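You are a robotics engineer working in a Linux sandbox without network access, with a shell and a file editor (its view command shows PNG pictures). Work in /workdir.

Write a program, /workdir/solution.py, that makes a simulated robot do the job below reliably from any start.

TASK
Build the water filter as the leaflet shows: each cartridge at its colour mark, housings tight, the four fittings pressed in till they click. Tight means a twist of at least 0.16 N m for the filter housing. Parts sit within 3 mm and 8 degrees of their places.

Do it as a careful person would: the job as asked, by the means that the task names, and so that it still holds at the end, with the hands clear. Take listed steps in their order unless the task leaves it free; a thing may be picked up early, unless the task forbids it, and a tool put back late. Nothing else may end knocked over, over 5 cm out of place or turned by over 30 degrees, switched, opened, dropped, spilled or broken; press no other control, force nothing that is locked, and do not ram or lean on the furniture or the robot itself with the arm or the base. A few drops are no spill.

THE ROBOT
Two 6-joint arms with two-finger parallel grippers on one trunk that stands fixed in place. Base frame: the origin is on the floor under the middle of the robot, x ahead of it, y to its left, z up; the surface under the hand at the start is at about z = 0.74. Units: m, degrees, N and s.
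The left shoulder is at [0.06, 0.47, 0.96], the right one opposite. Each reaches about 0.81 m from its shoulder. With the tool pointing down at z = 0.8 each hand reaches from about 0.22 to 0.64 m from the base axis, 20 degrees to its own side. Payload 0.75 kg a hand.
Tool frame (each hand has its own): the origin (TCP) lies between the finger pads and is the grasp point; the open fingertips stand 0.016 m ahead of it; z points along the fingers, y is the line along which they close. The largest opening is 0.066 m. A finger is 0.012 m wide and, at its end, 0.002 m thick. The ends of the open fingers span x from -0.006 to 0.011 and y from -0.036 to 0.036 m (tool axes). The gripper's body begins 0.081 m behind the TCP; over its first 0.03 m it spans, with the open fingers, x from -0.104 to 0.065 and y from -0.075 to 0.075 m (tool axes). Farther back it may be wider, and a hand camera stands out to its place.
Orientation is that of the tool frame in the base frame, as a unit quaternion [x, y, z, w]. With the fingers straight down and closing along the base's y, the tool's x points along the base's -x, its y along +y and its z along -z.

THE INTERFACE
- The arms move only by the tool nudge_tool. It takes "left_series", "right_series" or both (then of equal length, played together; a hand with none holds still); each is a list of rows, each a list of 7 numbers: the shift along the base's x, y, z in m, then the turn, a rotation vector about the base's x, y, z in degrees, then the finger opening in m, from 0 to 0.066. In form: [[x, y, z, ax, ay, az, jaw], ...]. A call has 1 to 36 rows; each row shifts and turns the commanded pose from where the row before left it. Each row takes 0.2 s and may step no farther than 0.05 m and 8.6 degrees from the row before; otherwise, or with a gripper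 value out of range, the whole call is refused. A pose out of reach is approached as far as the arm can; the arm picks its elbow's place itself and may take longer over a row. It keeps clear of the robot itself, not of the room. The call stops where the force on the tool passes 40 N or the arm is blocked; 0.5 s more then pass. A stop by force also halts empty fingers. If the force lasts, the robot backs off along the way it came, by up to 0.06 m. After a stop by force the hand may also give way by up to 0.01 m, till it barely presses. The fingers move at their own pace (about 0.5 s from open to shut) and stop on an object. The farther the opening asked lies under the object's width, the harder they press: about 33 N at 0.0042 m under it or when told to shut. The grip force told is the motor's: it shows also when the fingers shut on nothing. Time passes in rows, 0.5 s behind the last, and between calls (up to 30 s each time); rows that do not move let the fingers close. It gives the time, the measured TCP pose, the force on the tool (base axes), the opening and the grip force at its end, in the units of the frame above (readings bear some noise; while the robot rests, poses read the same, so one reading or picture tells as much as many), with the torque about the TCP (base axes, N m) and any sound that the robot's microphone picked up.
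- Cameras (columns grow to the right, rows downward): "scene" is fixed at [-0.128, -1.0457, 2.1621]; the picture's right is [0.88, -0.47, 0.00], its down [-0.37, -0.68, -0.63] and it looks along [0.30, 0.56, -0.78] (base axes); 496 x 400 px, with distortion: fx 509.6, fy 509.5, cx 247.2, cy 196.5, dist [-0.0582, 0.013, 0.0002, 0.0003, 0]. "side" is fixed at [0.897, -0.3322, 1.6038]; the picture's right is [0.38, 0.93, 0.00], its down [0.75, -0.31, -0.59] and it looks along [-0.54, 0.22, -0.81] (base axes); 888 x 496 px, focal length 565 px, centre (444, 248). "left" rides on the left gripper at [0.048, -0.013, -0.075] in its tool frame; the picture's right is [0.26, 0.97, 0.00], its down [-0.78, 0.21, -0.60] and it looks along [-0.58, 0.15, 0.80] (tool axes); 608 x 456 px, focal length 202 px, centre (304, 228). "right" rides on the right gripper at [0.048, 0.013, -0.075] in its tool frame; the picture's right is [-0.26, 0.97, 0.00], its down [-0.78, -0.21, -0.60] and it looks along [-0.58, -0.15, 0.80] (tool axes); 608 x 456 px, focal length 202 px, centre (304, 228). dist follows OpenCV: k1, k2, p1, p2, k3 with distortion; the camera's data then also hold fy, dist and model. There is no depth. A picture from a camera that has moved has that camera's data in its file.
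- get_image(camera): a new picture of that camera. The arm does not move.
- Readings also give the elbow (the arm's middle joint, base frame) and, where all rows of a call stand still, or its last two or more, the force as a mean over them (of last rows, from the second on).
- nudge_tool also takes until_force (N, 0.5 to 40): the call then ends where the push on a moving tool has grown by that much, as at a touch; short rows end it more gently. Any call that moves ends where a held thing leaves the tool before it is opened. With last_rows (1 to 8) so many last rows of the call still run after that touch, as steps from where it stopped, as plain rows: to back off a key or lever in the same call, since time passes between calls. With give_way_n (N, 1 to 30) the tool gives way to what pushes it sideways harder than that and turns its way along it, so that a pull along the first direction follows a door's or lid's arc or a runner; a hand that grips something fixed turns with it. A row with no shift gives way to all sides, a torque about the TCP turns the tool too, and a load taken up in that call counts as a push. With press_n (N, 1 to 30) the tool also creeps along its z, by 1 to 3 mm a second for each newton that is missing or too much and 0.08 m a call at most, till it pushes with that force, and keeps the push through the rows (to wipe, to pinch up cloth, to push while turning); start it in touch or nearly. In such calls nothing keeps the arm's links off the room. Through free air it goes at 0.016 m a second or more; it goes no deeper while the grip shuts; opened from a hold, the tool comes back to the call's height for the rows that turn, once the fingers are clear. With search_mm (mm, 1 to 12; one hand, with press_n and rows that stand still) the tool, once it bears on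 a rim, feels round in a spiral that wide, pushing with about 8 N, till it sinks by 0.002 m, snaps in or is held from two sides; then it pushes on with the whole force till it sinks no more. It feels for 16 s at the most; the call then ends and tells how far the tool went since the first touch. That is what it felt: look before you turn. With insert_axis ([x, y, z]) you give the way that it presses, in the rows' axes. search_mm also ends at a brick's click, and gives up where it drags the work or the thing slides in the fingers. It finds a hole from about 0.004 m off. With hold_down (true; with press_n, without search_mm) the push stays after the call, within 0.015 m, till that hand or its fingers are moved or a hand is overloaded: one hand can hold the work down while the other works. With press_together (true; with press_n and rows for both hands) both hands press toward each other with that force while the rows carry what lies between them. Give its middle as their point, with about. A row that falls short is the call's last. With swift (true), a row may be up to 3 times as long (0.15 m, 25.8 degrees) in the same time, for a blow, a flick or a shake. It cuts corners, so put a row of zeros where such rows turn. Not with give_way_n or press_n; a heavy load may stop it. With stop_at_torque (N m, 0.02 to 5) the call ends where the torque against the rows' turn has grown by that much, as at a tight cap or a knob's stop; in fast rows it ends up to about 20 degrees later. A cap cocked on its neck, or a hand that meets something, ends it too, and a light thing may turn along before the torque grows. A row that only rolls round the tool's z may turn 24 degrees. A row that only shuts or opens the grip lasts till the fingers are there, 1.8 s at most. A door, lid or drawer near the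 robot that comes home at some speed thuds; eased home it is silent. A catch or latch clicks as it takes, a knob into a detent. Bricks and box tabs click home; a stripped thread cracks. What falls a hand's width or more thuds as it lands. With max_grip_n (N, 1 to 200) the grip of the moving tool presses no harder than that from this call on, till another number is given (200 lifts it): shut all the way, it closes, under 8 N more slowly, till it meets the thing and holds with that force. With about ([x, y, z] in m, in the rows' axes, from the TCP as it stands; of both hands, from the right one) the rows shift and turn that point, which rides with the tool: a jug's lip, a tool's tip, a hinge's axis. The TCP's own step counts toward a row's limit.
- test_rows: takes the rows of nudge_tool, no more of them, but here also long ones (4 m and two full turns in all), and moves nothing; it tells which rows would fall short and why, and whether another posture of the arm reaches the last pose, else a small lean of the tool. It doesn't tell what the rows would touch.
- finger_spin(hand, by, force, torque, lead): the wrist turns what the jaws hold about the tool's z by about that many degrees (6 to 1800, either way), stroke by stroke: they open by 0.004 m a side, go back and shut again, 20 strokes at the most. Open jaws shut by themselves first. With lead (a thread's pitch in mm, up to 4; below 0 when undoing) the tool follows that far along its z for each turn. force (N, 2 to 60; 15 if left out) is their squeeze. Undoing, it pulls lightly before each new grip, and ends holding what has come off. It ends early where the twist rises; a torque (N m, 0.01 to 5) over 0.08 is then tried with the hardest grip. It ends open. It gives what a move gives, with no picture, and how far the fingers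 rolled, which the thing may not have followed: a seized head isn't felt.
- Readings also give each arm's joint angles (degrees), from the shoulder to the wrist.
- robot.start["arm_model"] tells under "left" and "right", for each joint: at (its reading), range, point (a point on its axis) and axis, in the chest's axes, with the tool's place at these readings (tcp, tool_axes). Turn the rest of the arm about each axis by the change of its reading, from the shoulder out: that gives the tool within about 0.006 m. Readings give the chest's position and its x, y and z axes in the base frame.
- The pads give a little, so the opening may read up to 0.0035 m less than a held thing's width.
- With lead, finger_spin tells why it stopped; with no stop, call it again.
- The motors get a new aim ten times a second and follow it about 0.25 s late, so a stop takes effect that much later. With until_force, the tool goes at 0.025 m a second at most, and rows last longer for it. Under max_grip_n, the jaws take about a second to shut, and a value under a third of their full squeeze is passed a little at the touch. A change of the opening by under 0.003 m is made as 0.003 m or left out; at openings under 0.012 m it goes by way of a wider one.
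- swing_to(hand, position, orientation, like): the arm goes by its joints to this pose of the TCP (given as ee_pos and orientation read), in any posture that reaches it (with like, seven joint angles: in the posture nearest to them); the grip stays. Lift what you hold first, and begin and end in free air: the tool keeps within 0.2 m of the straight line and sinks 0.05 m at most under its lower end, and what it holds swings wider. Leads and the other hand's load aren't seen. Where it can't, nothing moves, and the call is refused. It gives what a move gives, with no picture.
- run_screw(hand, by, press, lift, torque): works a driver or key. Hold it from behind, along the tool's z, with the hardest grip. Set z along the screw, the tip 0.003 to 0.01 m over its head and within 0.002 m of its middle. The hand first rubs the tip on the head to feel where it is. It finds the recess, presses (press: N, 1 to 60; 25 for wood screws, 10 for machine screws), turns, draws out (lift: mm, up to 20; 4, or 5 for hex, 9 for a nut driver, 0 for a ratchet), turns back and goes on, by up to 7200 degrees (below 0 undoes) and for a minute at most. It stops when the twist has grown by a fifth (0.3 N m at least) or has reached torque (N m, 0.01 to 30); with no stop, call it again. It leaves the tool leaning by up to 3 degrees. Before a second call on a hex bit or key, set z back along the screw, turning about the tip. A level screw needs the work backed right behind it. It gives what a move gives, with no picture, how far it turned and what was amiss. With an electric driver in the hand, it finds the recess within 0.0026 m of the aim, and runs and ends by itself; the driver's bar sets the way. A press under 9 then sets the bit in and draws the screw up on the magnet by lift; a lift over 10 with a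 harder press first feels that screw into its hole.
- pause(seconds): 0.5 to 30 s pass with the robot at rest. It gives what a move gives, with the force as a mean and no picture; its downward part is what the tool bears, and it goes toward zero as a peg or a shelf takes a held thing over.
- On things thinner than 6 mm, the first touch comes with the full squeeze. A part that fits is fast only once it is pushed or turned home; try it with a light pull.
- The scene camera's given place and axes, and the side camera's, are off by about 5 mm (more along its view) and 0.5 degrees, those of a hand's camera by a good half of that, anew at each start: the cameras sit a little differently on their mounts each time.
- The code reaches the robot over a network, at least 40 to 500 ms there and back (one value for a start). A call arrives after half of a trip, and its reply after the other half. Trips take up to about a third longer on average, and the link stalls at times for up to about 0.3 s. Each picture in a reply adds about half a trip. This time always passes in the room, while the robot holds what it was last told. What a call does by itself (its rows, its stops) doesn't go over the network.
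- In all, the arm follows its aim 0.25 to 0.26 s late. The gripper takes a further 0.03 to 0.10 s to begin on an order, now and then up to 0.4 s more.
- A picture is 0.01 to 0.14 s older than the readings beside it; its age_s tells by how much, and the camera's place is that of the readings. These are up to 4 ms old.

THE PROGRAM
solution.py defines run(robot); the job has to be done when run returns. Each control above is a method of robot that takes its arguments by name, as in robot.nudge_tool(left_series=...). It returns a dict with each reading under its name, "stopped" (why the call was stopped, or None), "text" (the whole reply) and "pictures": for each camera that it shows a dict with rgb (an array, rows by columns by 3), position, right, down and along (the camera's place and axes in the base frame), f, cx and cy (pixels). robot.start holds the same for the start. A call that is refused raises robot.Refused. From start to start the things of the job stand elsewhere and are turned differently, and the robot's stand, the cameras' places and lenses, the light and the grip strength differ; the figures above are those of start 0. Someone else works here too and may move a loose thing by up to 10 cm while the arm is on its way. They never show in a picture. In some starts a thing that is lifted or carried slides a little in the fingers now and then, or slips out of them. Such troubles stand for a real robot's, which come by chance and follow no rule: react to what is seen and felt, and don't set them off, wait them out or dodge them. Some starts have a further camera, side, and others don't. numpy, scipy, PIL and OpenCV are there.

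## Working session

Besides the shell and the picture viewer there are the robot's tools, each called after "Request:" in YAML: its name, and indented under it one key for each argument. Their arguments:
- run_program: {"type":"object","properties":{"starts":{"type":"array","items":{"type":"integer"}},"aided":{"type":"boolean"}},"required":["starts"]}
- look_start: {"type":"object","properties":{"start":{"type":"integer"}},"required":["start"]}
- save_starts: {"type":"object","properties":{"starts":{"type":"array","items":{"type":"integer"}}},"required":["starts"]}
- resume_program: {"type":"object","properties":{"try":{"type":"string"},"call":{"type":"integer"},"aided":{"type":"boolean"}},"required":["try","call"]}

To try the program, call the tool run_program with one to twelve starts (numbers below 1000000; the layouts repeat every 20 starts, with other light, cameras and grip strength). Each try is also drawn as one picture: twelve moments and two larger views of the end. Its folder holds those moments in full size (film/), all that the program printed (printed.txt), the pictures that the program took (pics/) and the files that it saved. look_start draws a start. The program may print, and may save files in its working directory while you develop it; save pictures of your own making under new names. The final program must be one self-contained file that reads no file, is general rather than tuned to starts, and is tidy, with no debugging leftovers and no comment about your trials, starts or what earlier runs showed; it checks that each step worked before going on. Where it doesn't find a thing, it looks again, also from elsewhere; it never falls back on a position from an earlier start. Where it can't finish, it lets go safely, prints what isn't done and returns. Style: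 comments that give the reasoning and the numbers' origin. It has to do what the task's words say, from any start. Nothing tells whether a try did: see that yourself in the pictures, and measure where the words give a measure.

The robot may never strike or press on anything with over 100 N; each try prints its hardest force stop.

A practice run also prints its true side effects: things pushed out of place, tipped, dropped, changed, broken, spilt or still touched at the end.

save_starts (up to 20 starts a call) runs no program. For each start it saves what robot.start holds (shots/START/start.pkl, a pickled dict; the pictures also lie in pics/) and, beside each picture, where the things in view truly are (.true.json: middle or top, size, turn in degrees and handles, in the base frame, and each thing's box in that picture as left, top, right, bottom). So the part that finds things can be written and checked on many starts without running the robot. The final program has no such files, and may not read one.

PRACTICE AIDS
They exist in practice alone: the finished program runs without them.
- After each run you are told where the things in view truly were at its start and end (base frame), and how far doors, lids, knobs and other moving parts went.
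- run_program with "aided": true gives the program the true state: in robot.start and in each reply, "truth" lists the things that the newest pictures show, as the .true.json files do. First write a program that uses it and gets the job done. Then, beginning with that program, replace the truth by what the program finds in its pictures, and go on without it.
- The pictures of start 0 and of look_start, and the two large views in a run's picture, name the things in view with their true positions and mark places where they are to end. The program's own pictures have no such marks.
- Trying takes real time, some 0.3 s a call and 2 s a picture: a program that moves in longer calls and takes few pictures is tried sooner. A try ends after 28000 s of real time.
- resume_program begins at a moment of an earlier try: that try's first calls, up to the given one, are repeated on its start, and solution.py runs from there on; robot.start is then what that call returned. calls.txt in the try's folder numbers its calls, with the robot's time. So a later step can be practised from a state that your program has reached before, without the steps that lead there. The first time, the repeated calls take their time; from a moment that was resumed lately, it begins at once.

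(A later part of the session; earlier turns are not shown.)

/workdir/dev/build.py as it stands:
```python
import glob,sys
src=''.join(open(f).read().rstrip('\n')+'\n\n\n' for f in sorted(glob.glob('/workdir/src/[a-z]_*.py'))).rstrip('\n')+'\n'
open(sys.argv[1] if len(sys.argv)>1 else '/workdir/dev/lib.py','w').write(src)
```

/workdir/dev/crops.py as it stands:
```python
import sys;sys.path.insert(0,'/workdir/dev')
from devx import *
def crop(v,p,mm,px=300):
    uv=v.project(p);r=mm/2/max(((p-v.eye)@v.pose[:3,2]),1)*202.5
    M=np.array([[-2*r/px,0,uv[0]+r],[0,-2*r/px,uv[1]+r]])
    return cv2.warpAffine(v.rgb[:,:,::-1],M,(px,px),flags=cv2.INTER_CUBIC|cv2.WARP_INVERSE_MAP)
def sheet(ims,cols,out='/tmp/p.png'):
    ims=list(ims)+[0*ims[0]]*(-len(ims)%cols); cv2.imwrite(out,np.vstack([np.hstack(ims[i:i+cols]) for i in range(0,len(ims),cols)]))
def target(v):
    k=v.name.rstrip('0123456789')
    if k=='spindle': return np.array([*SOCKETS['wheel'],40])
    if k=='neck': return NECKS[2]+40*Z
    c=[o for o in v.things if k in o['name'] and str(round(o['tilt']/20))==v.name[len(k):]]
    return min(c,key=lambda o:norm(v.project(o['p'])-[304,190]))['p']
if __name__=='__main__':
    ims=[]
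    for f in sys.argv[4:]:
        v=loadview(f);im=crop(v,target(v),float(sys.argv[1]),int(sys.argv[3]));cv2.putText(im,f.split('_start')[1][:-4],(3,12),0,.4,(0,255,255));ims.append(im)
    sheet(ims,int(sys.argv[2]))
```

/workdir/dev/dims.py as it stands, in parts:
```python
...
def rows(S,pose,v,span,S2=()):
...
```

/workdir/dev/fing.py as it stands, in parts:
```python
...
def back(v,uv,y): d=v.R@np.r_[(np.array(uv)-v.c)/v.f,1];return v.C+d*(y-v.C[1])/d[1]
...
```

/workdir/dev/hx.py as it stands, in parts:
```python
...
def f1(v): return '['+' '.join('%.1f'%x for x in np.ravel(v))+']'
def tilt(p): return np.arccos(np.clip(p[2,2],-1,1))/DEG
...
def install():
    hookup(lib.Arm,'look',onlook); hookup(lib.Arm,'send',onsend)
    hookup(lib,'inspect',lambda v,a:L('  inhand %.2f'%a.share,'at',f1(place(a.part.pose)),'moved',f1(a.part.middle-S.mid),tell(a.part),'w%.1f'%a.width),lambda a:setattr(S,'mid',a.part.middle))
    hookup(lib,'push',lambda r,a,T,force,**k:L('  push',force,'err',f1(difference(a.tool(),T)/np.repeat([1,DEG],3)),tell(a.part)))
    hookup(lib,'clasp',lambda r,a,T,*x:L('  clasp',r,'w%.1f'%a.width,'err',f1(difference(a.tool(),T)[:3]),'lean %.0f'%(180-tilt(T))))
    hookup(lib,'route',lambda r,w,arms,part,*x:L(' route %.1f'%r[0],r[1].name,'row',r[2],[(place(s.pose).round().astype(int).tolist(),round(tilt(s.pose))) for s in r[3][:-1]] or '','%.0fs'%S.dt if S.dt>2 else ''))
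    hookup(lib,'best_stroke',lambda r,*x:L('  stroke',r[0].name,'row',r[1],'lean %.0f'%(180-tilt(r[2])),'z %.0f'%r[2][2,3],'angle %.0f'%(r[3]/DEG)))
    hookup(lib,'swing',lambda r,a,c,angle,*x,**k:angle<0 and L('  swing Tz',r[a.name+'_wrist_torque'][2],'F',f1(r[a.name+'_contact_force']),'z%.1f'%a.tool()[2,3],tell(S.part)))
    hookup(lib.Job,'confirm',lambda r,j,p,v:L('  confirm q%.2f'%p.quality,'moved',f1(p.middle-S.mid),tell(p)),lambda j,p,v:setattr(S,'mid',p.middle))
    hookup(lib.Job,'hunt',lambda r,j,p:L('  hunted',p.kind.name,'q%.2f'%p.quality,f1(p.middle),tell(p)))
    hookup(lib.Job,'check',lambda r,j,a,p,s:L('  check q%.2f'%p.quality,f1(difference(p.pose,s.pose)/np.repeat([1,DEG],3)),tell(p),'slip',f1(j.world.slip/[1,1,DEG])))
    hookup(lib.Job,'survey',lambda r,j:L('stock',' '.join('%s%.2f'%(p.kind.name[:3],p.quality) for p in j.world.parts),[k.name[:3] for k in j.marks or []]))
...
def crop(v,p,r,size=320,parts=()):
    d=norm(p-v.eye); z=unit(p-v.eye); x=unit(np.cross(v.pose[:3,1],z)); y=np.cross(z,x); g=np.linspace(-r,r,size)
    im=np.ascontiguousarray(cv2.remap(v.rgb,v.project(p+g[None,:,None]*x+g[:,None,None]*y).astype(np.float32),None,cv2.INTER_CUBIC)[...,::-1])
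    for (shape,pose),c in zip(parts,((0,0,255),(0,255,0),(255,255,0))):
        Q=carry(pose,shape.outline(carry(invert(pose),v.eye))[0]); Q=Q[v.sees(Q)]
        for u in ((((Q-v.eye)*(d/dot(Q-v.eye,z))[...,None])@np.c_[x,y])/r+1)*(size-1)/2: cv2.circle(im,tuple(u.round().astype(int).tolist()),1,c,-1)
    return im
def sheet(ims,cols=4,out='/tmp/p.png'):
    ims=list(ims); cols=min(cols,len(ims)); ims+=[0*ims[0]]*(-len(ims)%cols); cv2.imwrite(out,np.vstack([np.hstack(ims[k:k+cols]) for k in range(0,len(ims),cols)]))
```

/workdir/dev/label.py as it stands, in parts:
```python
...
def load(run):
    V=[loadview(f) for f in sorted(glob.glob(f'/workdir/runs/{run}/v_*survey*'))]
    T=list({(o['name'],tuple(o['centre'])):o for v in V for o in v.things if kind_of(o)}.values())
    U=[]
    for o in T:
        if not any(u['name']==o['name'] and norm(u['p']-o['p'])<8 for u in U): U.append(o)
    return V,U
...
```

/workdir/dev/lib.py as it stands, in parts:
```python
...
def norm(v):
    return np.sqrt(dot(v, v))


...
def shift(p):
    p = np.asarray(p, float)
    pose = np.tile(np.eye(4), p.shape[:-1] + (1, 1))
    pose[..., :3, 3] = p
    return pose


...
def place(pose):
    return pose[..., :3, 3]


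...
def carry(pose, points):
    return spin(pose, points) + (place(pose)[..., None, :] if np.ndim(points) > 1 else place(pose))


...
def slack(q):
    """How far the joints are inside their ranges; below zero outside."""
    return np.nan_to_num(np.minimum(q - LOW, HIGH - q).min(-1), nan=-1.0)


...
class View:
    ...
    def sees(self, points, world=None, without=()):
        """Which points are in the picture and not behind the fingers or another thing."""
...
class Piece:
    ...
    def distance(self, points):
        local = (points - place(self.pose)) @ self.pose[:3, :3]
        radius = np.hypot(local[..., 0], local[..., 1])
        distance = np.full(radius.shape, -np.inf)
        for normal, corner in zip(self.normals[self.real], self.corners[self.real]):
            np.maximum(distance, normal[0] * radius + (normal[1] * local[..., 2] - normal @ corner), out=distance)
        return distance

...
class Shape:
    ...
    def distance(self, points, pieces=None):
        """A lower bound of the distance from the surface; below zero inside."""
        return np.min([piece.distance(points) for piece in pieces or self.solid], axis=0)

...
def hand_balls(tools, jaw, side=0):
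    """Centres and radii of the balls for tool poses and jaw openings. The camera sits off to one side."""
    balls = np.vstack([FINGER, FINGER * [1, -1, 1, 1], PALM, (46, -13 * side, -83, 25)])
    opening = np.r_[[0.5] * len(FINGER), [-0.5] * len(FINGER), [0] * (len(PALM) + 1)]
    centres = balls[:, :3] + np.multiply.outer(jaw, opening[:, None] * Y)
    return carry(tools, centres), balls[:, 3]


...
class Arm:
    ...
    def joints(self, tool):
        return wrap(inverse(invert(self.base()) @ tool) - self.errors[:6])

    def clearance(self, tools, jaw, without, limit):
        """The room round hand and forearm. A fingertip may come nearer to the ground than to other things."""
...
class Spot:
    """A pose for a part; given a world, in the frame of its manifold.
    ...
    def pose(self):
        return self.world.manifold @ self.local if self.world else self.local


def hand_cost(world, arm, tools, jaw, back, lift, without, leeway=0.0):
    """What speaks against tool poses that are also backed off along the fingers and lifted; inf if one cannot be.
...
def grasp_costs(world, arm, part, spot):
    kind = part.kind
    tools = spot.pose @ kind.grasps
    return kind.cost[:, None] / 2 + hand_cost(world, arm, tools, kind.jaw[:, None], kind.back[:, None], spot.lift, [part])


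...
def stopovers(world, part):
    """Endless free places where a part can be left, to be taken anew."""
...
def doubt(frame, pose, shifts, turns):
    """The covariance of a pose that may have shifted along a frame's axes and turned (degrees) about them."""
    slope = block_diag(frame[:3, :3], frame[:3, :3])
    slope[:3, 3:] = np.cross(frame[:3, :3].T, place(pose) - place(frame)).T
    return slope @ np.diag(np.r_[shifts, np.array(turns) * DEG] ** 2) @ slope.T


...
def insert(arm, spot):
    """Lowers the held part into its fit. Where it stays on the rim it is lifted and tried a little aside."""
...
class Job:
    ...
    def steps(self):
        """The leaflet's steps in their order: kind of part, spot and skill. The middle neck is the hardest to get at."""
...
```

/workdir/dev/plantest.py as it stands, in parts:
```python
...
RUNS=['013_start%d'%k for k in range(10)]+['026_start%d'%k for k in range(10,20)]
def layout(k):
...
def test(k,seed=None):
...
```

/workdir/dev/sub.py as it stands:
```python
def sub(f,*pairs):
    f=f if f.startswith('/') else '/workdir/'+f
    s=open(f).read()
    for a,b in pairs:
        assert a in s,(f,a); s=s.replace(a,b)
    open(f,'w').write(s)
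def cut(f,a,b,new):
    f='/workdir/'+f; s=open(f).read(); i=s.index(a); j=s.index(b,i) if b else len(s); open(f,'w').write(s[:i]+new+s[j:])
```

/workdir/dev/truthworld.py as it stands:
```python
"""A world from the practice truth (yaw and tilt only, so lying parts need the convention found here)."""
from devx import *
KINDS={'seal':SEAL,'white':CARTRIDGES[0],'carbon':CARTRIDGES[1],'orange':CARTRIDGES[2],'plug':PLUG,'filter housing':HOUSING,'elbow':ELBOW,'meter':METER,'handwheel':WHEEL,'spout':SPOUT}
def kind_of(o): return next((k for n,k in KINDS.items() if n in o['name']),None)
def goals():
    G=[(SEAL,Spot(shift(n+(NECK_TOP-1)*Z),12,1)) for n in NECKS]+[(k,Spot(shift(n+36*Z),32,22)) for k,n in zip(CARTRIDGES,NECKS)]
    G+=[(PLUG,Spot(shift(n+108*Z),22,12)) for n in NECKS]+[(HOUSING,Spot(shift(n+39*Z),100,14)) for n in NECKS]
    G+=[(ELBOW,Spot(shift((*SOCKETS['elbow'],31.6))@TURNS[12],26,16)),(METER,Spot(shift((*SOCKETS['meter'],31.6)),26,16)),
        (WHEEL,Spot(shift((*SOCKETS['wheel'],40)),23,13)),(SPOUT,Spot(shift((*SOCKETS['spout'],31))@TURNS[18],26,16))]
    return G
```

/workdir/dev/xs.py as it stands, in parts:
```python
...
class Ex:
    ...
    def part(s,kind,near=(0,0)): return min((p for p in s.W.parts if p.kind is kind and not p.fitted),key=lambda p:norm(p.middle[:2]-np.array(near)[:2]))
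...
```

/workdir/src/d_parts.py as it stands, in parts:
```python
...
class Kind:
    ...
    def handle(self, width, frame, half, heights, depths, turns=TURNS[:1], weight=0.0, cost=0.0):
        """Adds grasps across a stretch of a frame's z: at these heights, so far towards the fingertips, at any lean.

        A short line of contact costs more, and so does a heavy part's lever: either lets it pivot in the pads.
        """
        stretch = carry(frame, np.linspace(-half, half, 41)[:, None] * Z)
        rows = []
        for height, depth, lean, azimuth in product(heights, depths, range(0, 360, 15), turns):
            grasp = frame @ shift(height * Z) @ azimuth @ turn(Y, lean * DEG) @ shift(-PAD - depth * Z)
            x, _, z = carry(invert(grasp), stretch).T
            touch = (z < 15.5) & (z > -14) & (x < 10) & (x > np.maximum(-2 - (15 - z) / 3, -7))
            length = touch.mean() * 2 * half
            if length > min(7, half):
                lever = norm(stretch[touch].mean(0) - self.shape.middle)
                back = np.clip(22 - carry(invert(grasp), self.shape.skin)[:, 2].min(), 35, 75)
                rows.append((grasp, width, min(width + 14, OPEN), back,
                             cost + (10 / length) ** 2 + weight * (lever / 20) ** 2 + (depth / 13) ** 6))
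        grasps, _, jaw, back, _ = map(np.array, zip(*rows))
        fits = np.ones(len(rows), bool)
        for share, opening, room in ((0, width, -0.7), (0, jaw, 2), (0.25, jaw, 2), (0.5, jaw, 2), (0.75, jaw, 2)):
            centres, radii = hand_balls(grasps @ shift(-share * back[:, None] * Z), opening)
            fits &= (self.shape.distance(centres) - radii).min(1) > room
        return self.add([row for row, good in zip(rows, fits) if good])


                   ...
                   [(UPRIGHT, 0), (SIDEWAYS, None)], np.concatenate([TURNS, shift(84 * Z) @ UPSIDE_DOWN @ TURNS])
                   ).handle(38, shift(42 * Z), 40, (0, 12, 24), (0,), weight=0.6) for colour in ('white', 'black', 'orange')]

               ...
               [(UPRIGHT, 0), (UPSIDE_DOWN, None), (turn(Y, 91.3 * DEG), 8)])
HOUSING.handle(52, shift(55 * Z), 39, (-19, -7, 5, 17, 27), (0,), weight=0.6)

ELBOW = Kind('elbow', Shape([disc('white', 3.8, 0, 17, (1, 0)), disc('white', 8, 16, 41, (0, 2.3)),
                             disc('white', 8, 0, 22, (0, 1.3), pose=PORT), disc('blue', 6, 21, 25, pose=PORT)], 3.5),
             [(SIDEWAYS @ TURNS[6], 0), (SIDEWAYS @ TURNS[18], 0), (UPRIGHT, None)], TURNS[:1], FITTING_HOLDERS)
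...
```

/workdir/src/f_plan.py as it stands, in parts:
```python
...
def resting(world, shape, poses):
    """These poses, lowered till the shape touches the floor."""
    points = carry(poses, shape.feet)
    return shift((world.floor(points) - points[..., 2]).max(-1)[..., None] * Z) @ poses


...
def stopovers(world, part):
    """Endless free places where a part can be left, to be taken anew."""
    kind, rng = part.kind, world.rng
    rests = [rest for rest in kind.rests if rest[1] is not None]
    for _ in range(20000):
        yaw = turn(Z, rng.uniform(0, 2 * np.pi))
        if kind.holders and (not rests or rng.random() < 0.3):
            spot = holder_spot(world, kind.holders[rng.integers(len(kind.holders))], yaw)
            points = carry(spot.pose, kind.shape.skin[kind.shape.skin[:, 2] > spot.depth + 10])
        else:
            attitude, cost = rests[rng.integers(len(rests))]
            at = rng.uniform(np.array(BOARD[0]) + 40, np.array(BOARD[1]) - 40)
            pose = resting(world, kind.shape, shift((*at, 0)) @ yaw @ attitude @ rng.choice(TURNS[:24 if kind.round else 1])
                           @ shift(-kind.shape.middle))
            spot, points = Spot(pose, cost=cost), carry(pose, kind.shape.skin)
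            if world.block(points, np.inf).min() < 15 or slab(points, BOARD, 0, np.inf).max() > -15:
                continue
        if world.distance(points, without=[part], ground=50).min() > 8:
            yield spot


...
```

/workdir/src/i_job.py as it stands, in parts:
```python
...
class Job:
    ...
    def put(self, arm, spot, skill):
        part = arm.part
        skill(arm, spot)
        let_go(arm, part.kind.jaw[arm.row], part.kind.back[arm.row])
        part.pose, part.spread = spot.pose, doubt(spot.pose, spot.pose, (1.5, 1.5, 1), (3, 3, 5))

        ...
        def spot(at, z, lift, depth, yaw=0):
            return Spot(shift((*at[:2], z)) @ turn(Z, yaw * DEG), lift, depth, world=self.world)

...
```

```bash
cd /workdir/dev && cat > /tmp/t.py <<'EOF'
from plantest import *
for k,name,near in ((3,'housing',(301,-229,17)),(17,'elbow',(257,-308,3))):
    job=layout(k); W=job.world; print(k,'leaflet',f1(place(W.leaflet)))
    p=min(W.parts,key=lambda p:norm(p.middle-near)); print(p.pose.round(2)); W.parts=[p]
    a=job.arms[1]; K=p.kind; tools=(p.pose@K.grasps).reshape(-1,4,4); rows=np.repeat(np.arange(len(K.grasps)),K.grasps.shape[1])
    q=a.joints(tools); sl=slack(q)/DEG; ok=(sl>-5)&(tools[:,2,2]<.1); print('reachable',(sl>0).sum(),ok.sum())
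    gap=a.clearance(tools[ok],K.jaw[rows[ok]],[p],10)
    for i in np.argsort(-gap)[:8]:
        T=tools[ok][i]; c,r=hand_balls(T,K.jaw[rows[ok][i]],-1); d=W.distance(c,r,[p]); j=d.argmin()
        print('row',rows[ok][i],'gap %.1f slack %.1f'%(gap[i],sl[ok][i]),'lean %.0f'%(180-tilt(T)),'q',f1(q[ok][i]/DEG),'ball',j,f1(c[j]),r[j],'w',K.width[rows[ok][i]], 'cost',hand_cost(W,a,T[None],K.jaw[rows[ok][i]],K.back[rows[ok][i]],28,[p]))
from label import load
ims=[]
for k,pt in ((3,(301,-229,17)),(17,(257,-295,3))):
    V,_=load(RUNS[k]); pt=np.array(pt,float)
    for v in sorted([v for v in V if v.sees(pt[None])[0]],key=lambda v:norm(v.eye-pt))[:2]: ims.append(crop(v,pt,90 if k==3 else 60,380))
sheet(ims)
EOF
cp /tmp/t.py t.py; python3 t.py
```

```text
3 leaflet [330.1 -26.0 -11.0]
[[   0.01   -0.87   -0.49  324.85]
 [  -0.02   -0.49    0.87 -271.87]
 [  -1.     -0.     -0.02   18.26]
 [   0.      0.      0.      1.  ]]
reachable 117 179
row 6 gap -2.2 slack 0.4 lean 42 q [17.9 65.6 47.0 -38.2 40.7 -65.0] ball 47 [222.5 -142.6 59.8] 34.0 w 52 cost [inf]
row 28 gap -2.5 slack 0.9 lean 42 q [19.1 65.1 48.2 -39.2 40.9 -63.1] ball 47 [216.7 -132.1 59.5] 34.0 w 52 cost [inf]
row 4 gap -2.6 slack -0.5 lean 30 q [8.1 66.5 39.9 16.4 45.8 -116.2] ball 0 [286.8 -248.7 -12.6] 1.0 w 52 cost [inf]
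row 16 gap -2.7 slack -1.3 lean 30 q [7.6 67.3 38.2 16.6 46.8 63.3] ball 20 [285.8 -246.9 -12.7] 1.0 w 52 cost [inf]
row 72 gap -2.7 slack -4.8 lean 53 q [25.2 70.8 41.4 -56.4 54.5 132.4] ball 50 [243.3 -132.2 45.8] 25.0 w 52 cost [inf]
row 47 gap -2.7 slack 1.4 lean 42 q [20.3 64.6 49.2 -40.1 41.3 -61.3] ball 47 [210.8 -121.6 59.3] 34.0 w 52 cost [inf]
row 5 gap -2.9 slack 2.6 lean 34 q [13.1 63.4 47.6 -9.9 37.0 -91.8] ball 0 [288.9 -252.1 -12.9] 1.0 w 52 cost [inf]
row 26 gap -2.9 slack 0.9 lean 30 q [9.2 65.1 42.7 16.0 44.1 -115.2] ball 0 [280.9 -238.2 -12.9] 1.0 w 52 cost [inf]
17 leaflet [340.1 -18.6 -11.0]
[[  -0.66    0.12    0.74  247.  ]
 [   0.75    0.1     0.65 -327.98]
 [   0.      0.99   -0.16    6.  ]
 [   0.      0.      0.      1.  ]]
reachable 92 125
row 360 gap 4.7 slack -2.4 lean 44 q [10.8 68.4 42.3 50.9 54.7 -39.1] ball 26 [254.2 -341.5 2.8] 4.0 w 7.6 cost [inf]
row 537 gap 4.6 slack 4.6 lean 38 q [14.0 61.4 54.6 43.1 41.8 135.3] ball 6 [253.6 -342.2 5.6] 4.0 w 7.6 cost [1.9]
row 538 gap 3.1 slack -1.2 lean 44 q [10.7 67.2 45.6 52.1 53.4 139.0] ball 6 [252.6 -342.0 1.8] 4.0 w 7.6 cost [inf]
row 336 gap 2.0 slack 4.4 lean 56 q [10.7 61.6 63.9 80.8 38.9 -69.5] ball 29 [249.5 -350.0 5.0] 6.0 w 7.6 cost [inf]
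row 359 gap 0.7 slack 3.8 lean 38 q [14.1 62.2 52.2 41.9 42.9 -43.1] ball 2 [242.4 -314.6 1.7] 1.0 w 7.6 cost [inf]
row 97 gap 0.5 slack -2.8 lean 81 q [16.3 68.8 70.1 148.0 45.6 -157.6] ball 50 [186.8 -352.0 -27.8] 25.0 w 33.0 cost [inf]
row 311 gap 0.5 slack 6.5 lean 66 q [13.1 59.5 77.3 125.0 35.1 -124.9] ball 50 [163.7 -378.3 7.9] 25.0 w 7.6 cost [inf]
row 96 gap 0.5 slack -3.7 lean 81 q [16.3 69.7 69.6 148.1 45.9 22.1] ball 47 [172.0 -382.1 -63.3] 34.0 w 33.0 cost [inf]
```

View /tmp/p.png

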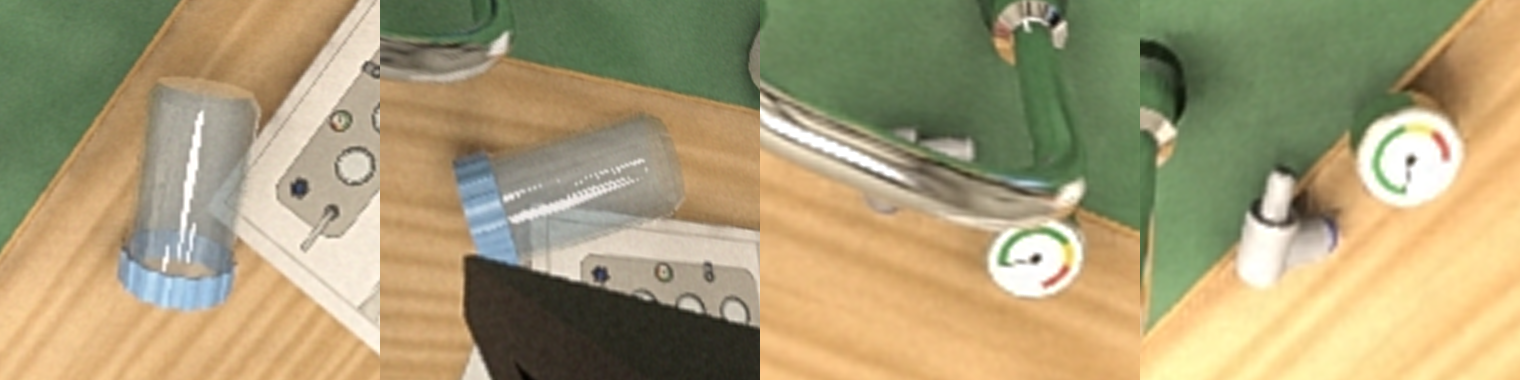

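```bash
cd /workdir && python3 - <<'EOF'
import sys; sys.path.insert(0,'dev')
from sub import *
sub('src/d_parts.py',("(-19, -7, 5, 17, 27), (0,), weight=0.6)","(-19, -7, 5, 17, 27), (0, 9), weight=0.6, )".replace(", )",")")),
(".handle(38, shift(42 * Z), 40, (0, 12, 24), (0,), weight=0.6)",".handle(38, shift(42 * Z), 40, (0, 12, 24), (0, 9), weight=0.6)"),
("weight * (lever / 20) ** 2 + (depth / 13) ** 6))","weight * ((lever / 20) ** 2 + depth / 9) + (depth / 13) ** 6))"))
EOF
python3 dev/build.py; cd dev; cat > t.py <<'EOF'
from plantest import *
test(3)
job=layout(17); W=job.world
p=next(p for p in W.parts if p.kind is ELBOW); goal=job.steps()[12][1]
W.parts=[p]
c=np.array([grasp_costs(W,a,p,Spot(p.pose)).min(1) for a in job.arms]); rows=np.argwhere(np.isfinite(c)); print(rows, c[np.isfinite(c)])
n=0
for s in islice(stopovers(W,p),100):
    t=np.array([grasp_costs(W,a,p,s).min(1) for a in job.arms])
    if np.isfinite(t+c).any(): n+=1; print(f1(place(s.pose)),round(tilt(s.pose)),(t+c).min())
print(n)
for r in rows: print(ELBOW.grasps[r[1],0].round(2))
EOF
python3 t.py
```

```text
3 5s bla:L 0(11) plu:Lh(15) hou:R(4)/r75@40 hou:L(2)/l60@45 hou:L 0(7)/r120@35 elb:R 90h(19)
[[  1 537]] [3.42]
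0
[[-0.18 -0.97  0.18 -1.46]
 [ 0.68 -0.26 -0.68  5.46]
 [ 0.71  0.    0.71 -2.9 ]
 [ 0.    0.    0.    1.  ]]
```

```bash
cd /workdir && python3 - <<'EOF'
import sys; sys.path.insert(0,'dev')
from sub import *
sub('src/f_plan.py',
("            spot, points = Spot(pose, cost=cost), carry(pose, kind.shape.skin)\n",
 "            drop = 6 * (kind.shape.radius < 30 and rng.random() < 0.15)    # for a small part held from below\n            spot, points = Spot(shift(drop * Z) @ pose, cost=cost + drop), carry(pose, kind.shape.skin)\n"))
sub('src/i_job.py',
("        part.pose, part.spread = spot.pose, doubt(spot.pose, spot.pose, (1.5, 1.5, 1), (3, 3, 5))",
 "        part.pose = spot.pose if spot.world else resting(self.world, part.shape, spot.pose)\n        part.spread = doubt(part.pose, part.pose, (1.5, 1.5, 1), (3, 3, 5))"))
EOF
python3 dev/build.py; time sh dev/par plantest.py 17:1 17:2 17:3 3:1 3:2 15:1 16:1 18:1 18:2 19:1 7:1 9:1 | sort -n
```

```text
3 5s bla:L 0(8) plu:Lh(15) hou:R(4)/r75@40 hou:L(2)/l60@45 hou:L 0(9)/r120@35 elb:R 90h(19)
3 6s bla:L 0(6) plu:Lh(15) hou:R(4)/r75@40 hou:L(2)/l60@45 hou:L 0(6)/r120@35 elb:R 90h(18)
7 6s plu:L 90(20) hou:L(1)/l210@0 hou:L(1)/l210@10 hou:R(4)/l135@25 elb:R 90s(22)
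9 4s plu:Lh(16) hou:L(2)/l90@40 hou:L(2)/l135@35 hou:R(4)/r30@45 elb:L 90s(19) met:Rh(9)
15 9s hou:L(2)/l135@35 hou:R 0(11)/l210@0 hou:L 91(15)/l90@35 elb:R 90s(20) < spo:Rh(2) > met:Rh(9)
16 13s < hou:L 0(1) > hou:L(1)/l120@30 hou:L(2)/l210@5 hou:R(3)/r75@40 elb:Rs(13) met:R 180 86h(29)
17 26s hou:L(1)/l105@35 hou:L(2)/l150@25 hou:R(4)/l60@40 < < spo:Rs(3) > met:Rh(2) > < han:R 0(2) > elb:R 90 90s(32) spo:Rh(11)
17 35s hou:L(1)/l105@35 hou:L(2)/l150@25 hou:R(4)/l60@40 < spo:Rs(3) > < met:Rh(2) > < spo:Rs(3) > elb:R 90s(30) met:Rh(9) spo:Rh(10)
17 8s hou:L(1)/l105@35 hou:L(2)/l150@25 hou:R(4)/l60@40 < spo:Rs(3) > elb:R 90s(27) met:Rhh(16)
18 7s ora:L 0(6) plu:Lh(17) hou:L(4)/r45@45 hou:L 91(15)/l90@40 hou:R(6)/r90@40 elb:L 90s(24) < spo:Rh(2) > met:Rh(11) spo:Rs(10)
18 7s ora:L 0(9) plu:Lh(17) hou:L(4)/r45@45 hou:L 91(15)/l90@40 hou:R(6)/r90@40 elb:L 90ss(28) < spo:Rs(2) > met:Rh(9)
19 6s ora:L 0(9) plu:Lh(17) hou:R(3)/r45@45 hou:L(1)/l90@40 hou:L 0(8)/r90@40 elb:R 90s(20) met:Rh(8)
real	1m8.960s
user	2m15.115s
sys	0m0.437s
```

```bash
cd /workdir; wc -l src/*.py; ls dev runs | head -100
```

```text
   145 src/a_base.py
   207 src/b_view.py
   145 src/c_shapes.py
   214 src/d_parts.py
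   277 src/e_arm.py
   186 src/f_plan.py
   277 src/g_sight.py
   119 src/h_skills.py
   338 src/i_job.py
  1908 total
dev:
__pycache__
armfit.py
ba.pkl
ba.py
ba2.pkl
ba2.py
build.py
cam.py
colplot.py
colstat.py
crops.py
detdbg.py
detshow.py
dettest.py
devx.py
dialtest.py
dims.py
dims2.py
edge.py
fing.py
fric.py
geo.py
hull.py
hx.py
inh2.py
inhand.py
j5.py
kin.py
label.py
lagfit.py
lagfit2.py
lagplot.py
last
lay.py
leaf.py
lib.py
mv.py
ortho.py
par
peek.py
pk.py
plantest.py
poses_cartridge.pkl
poses_elbow.pkl
poses_handwheel.pkl
poses_housing.pkl
poses_meter.pkl
poses_plug.pkl
poses_spout.pkl
rec.py
resid.py
sheet.py
shots.py
show.py
stiff.py
stiff2.py
sub.py
t.py
truthworld.py
unwrap.py
wb.py
xs.py
zoom.py

runs:
002_start0
003_start0
005_start0
005_start1031
005_start3
005_start7
006_start0
007_start0
008_start0
008_start7
009_start0
009_start16
009_start2
010_start7
011_start7
012_start7
013_start0
013_start1
013_start2
013_start3
013_start4
013_start5
013_start6
013_start7
013_start8
013_start9
014_start7
015_start7
016_start7
017_start7
018_start7
019_start7
020_start0
020_start3
```

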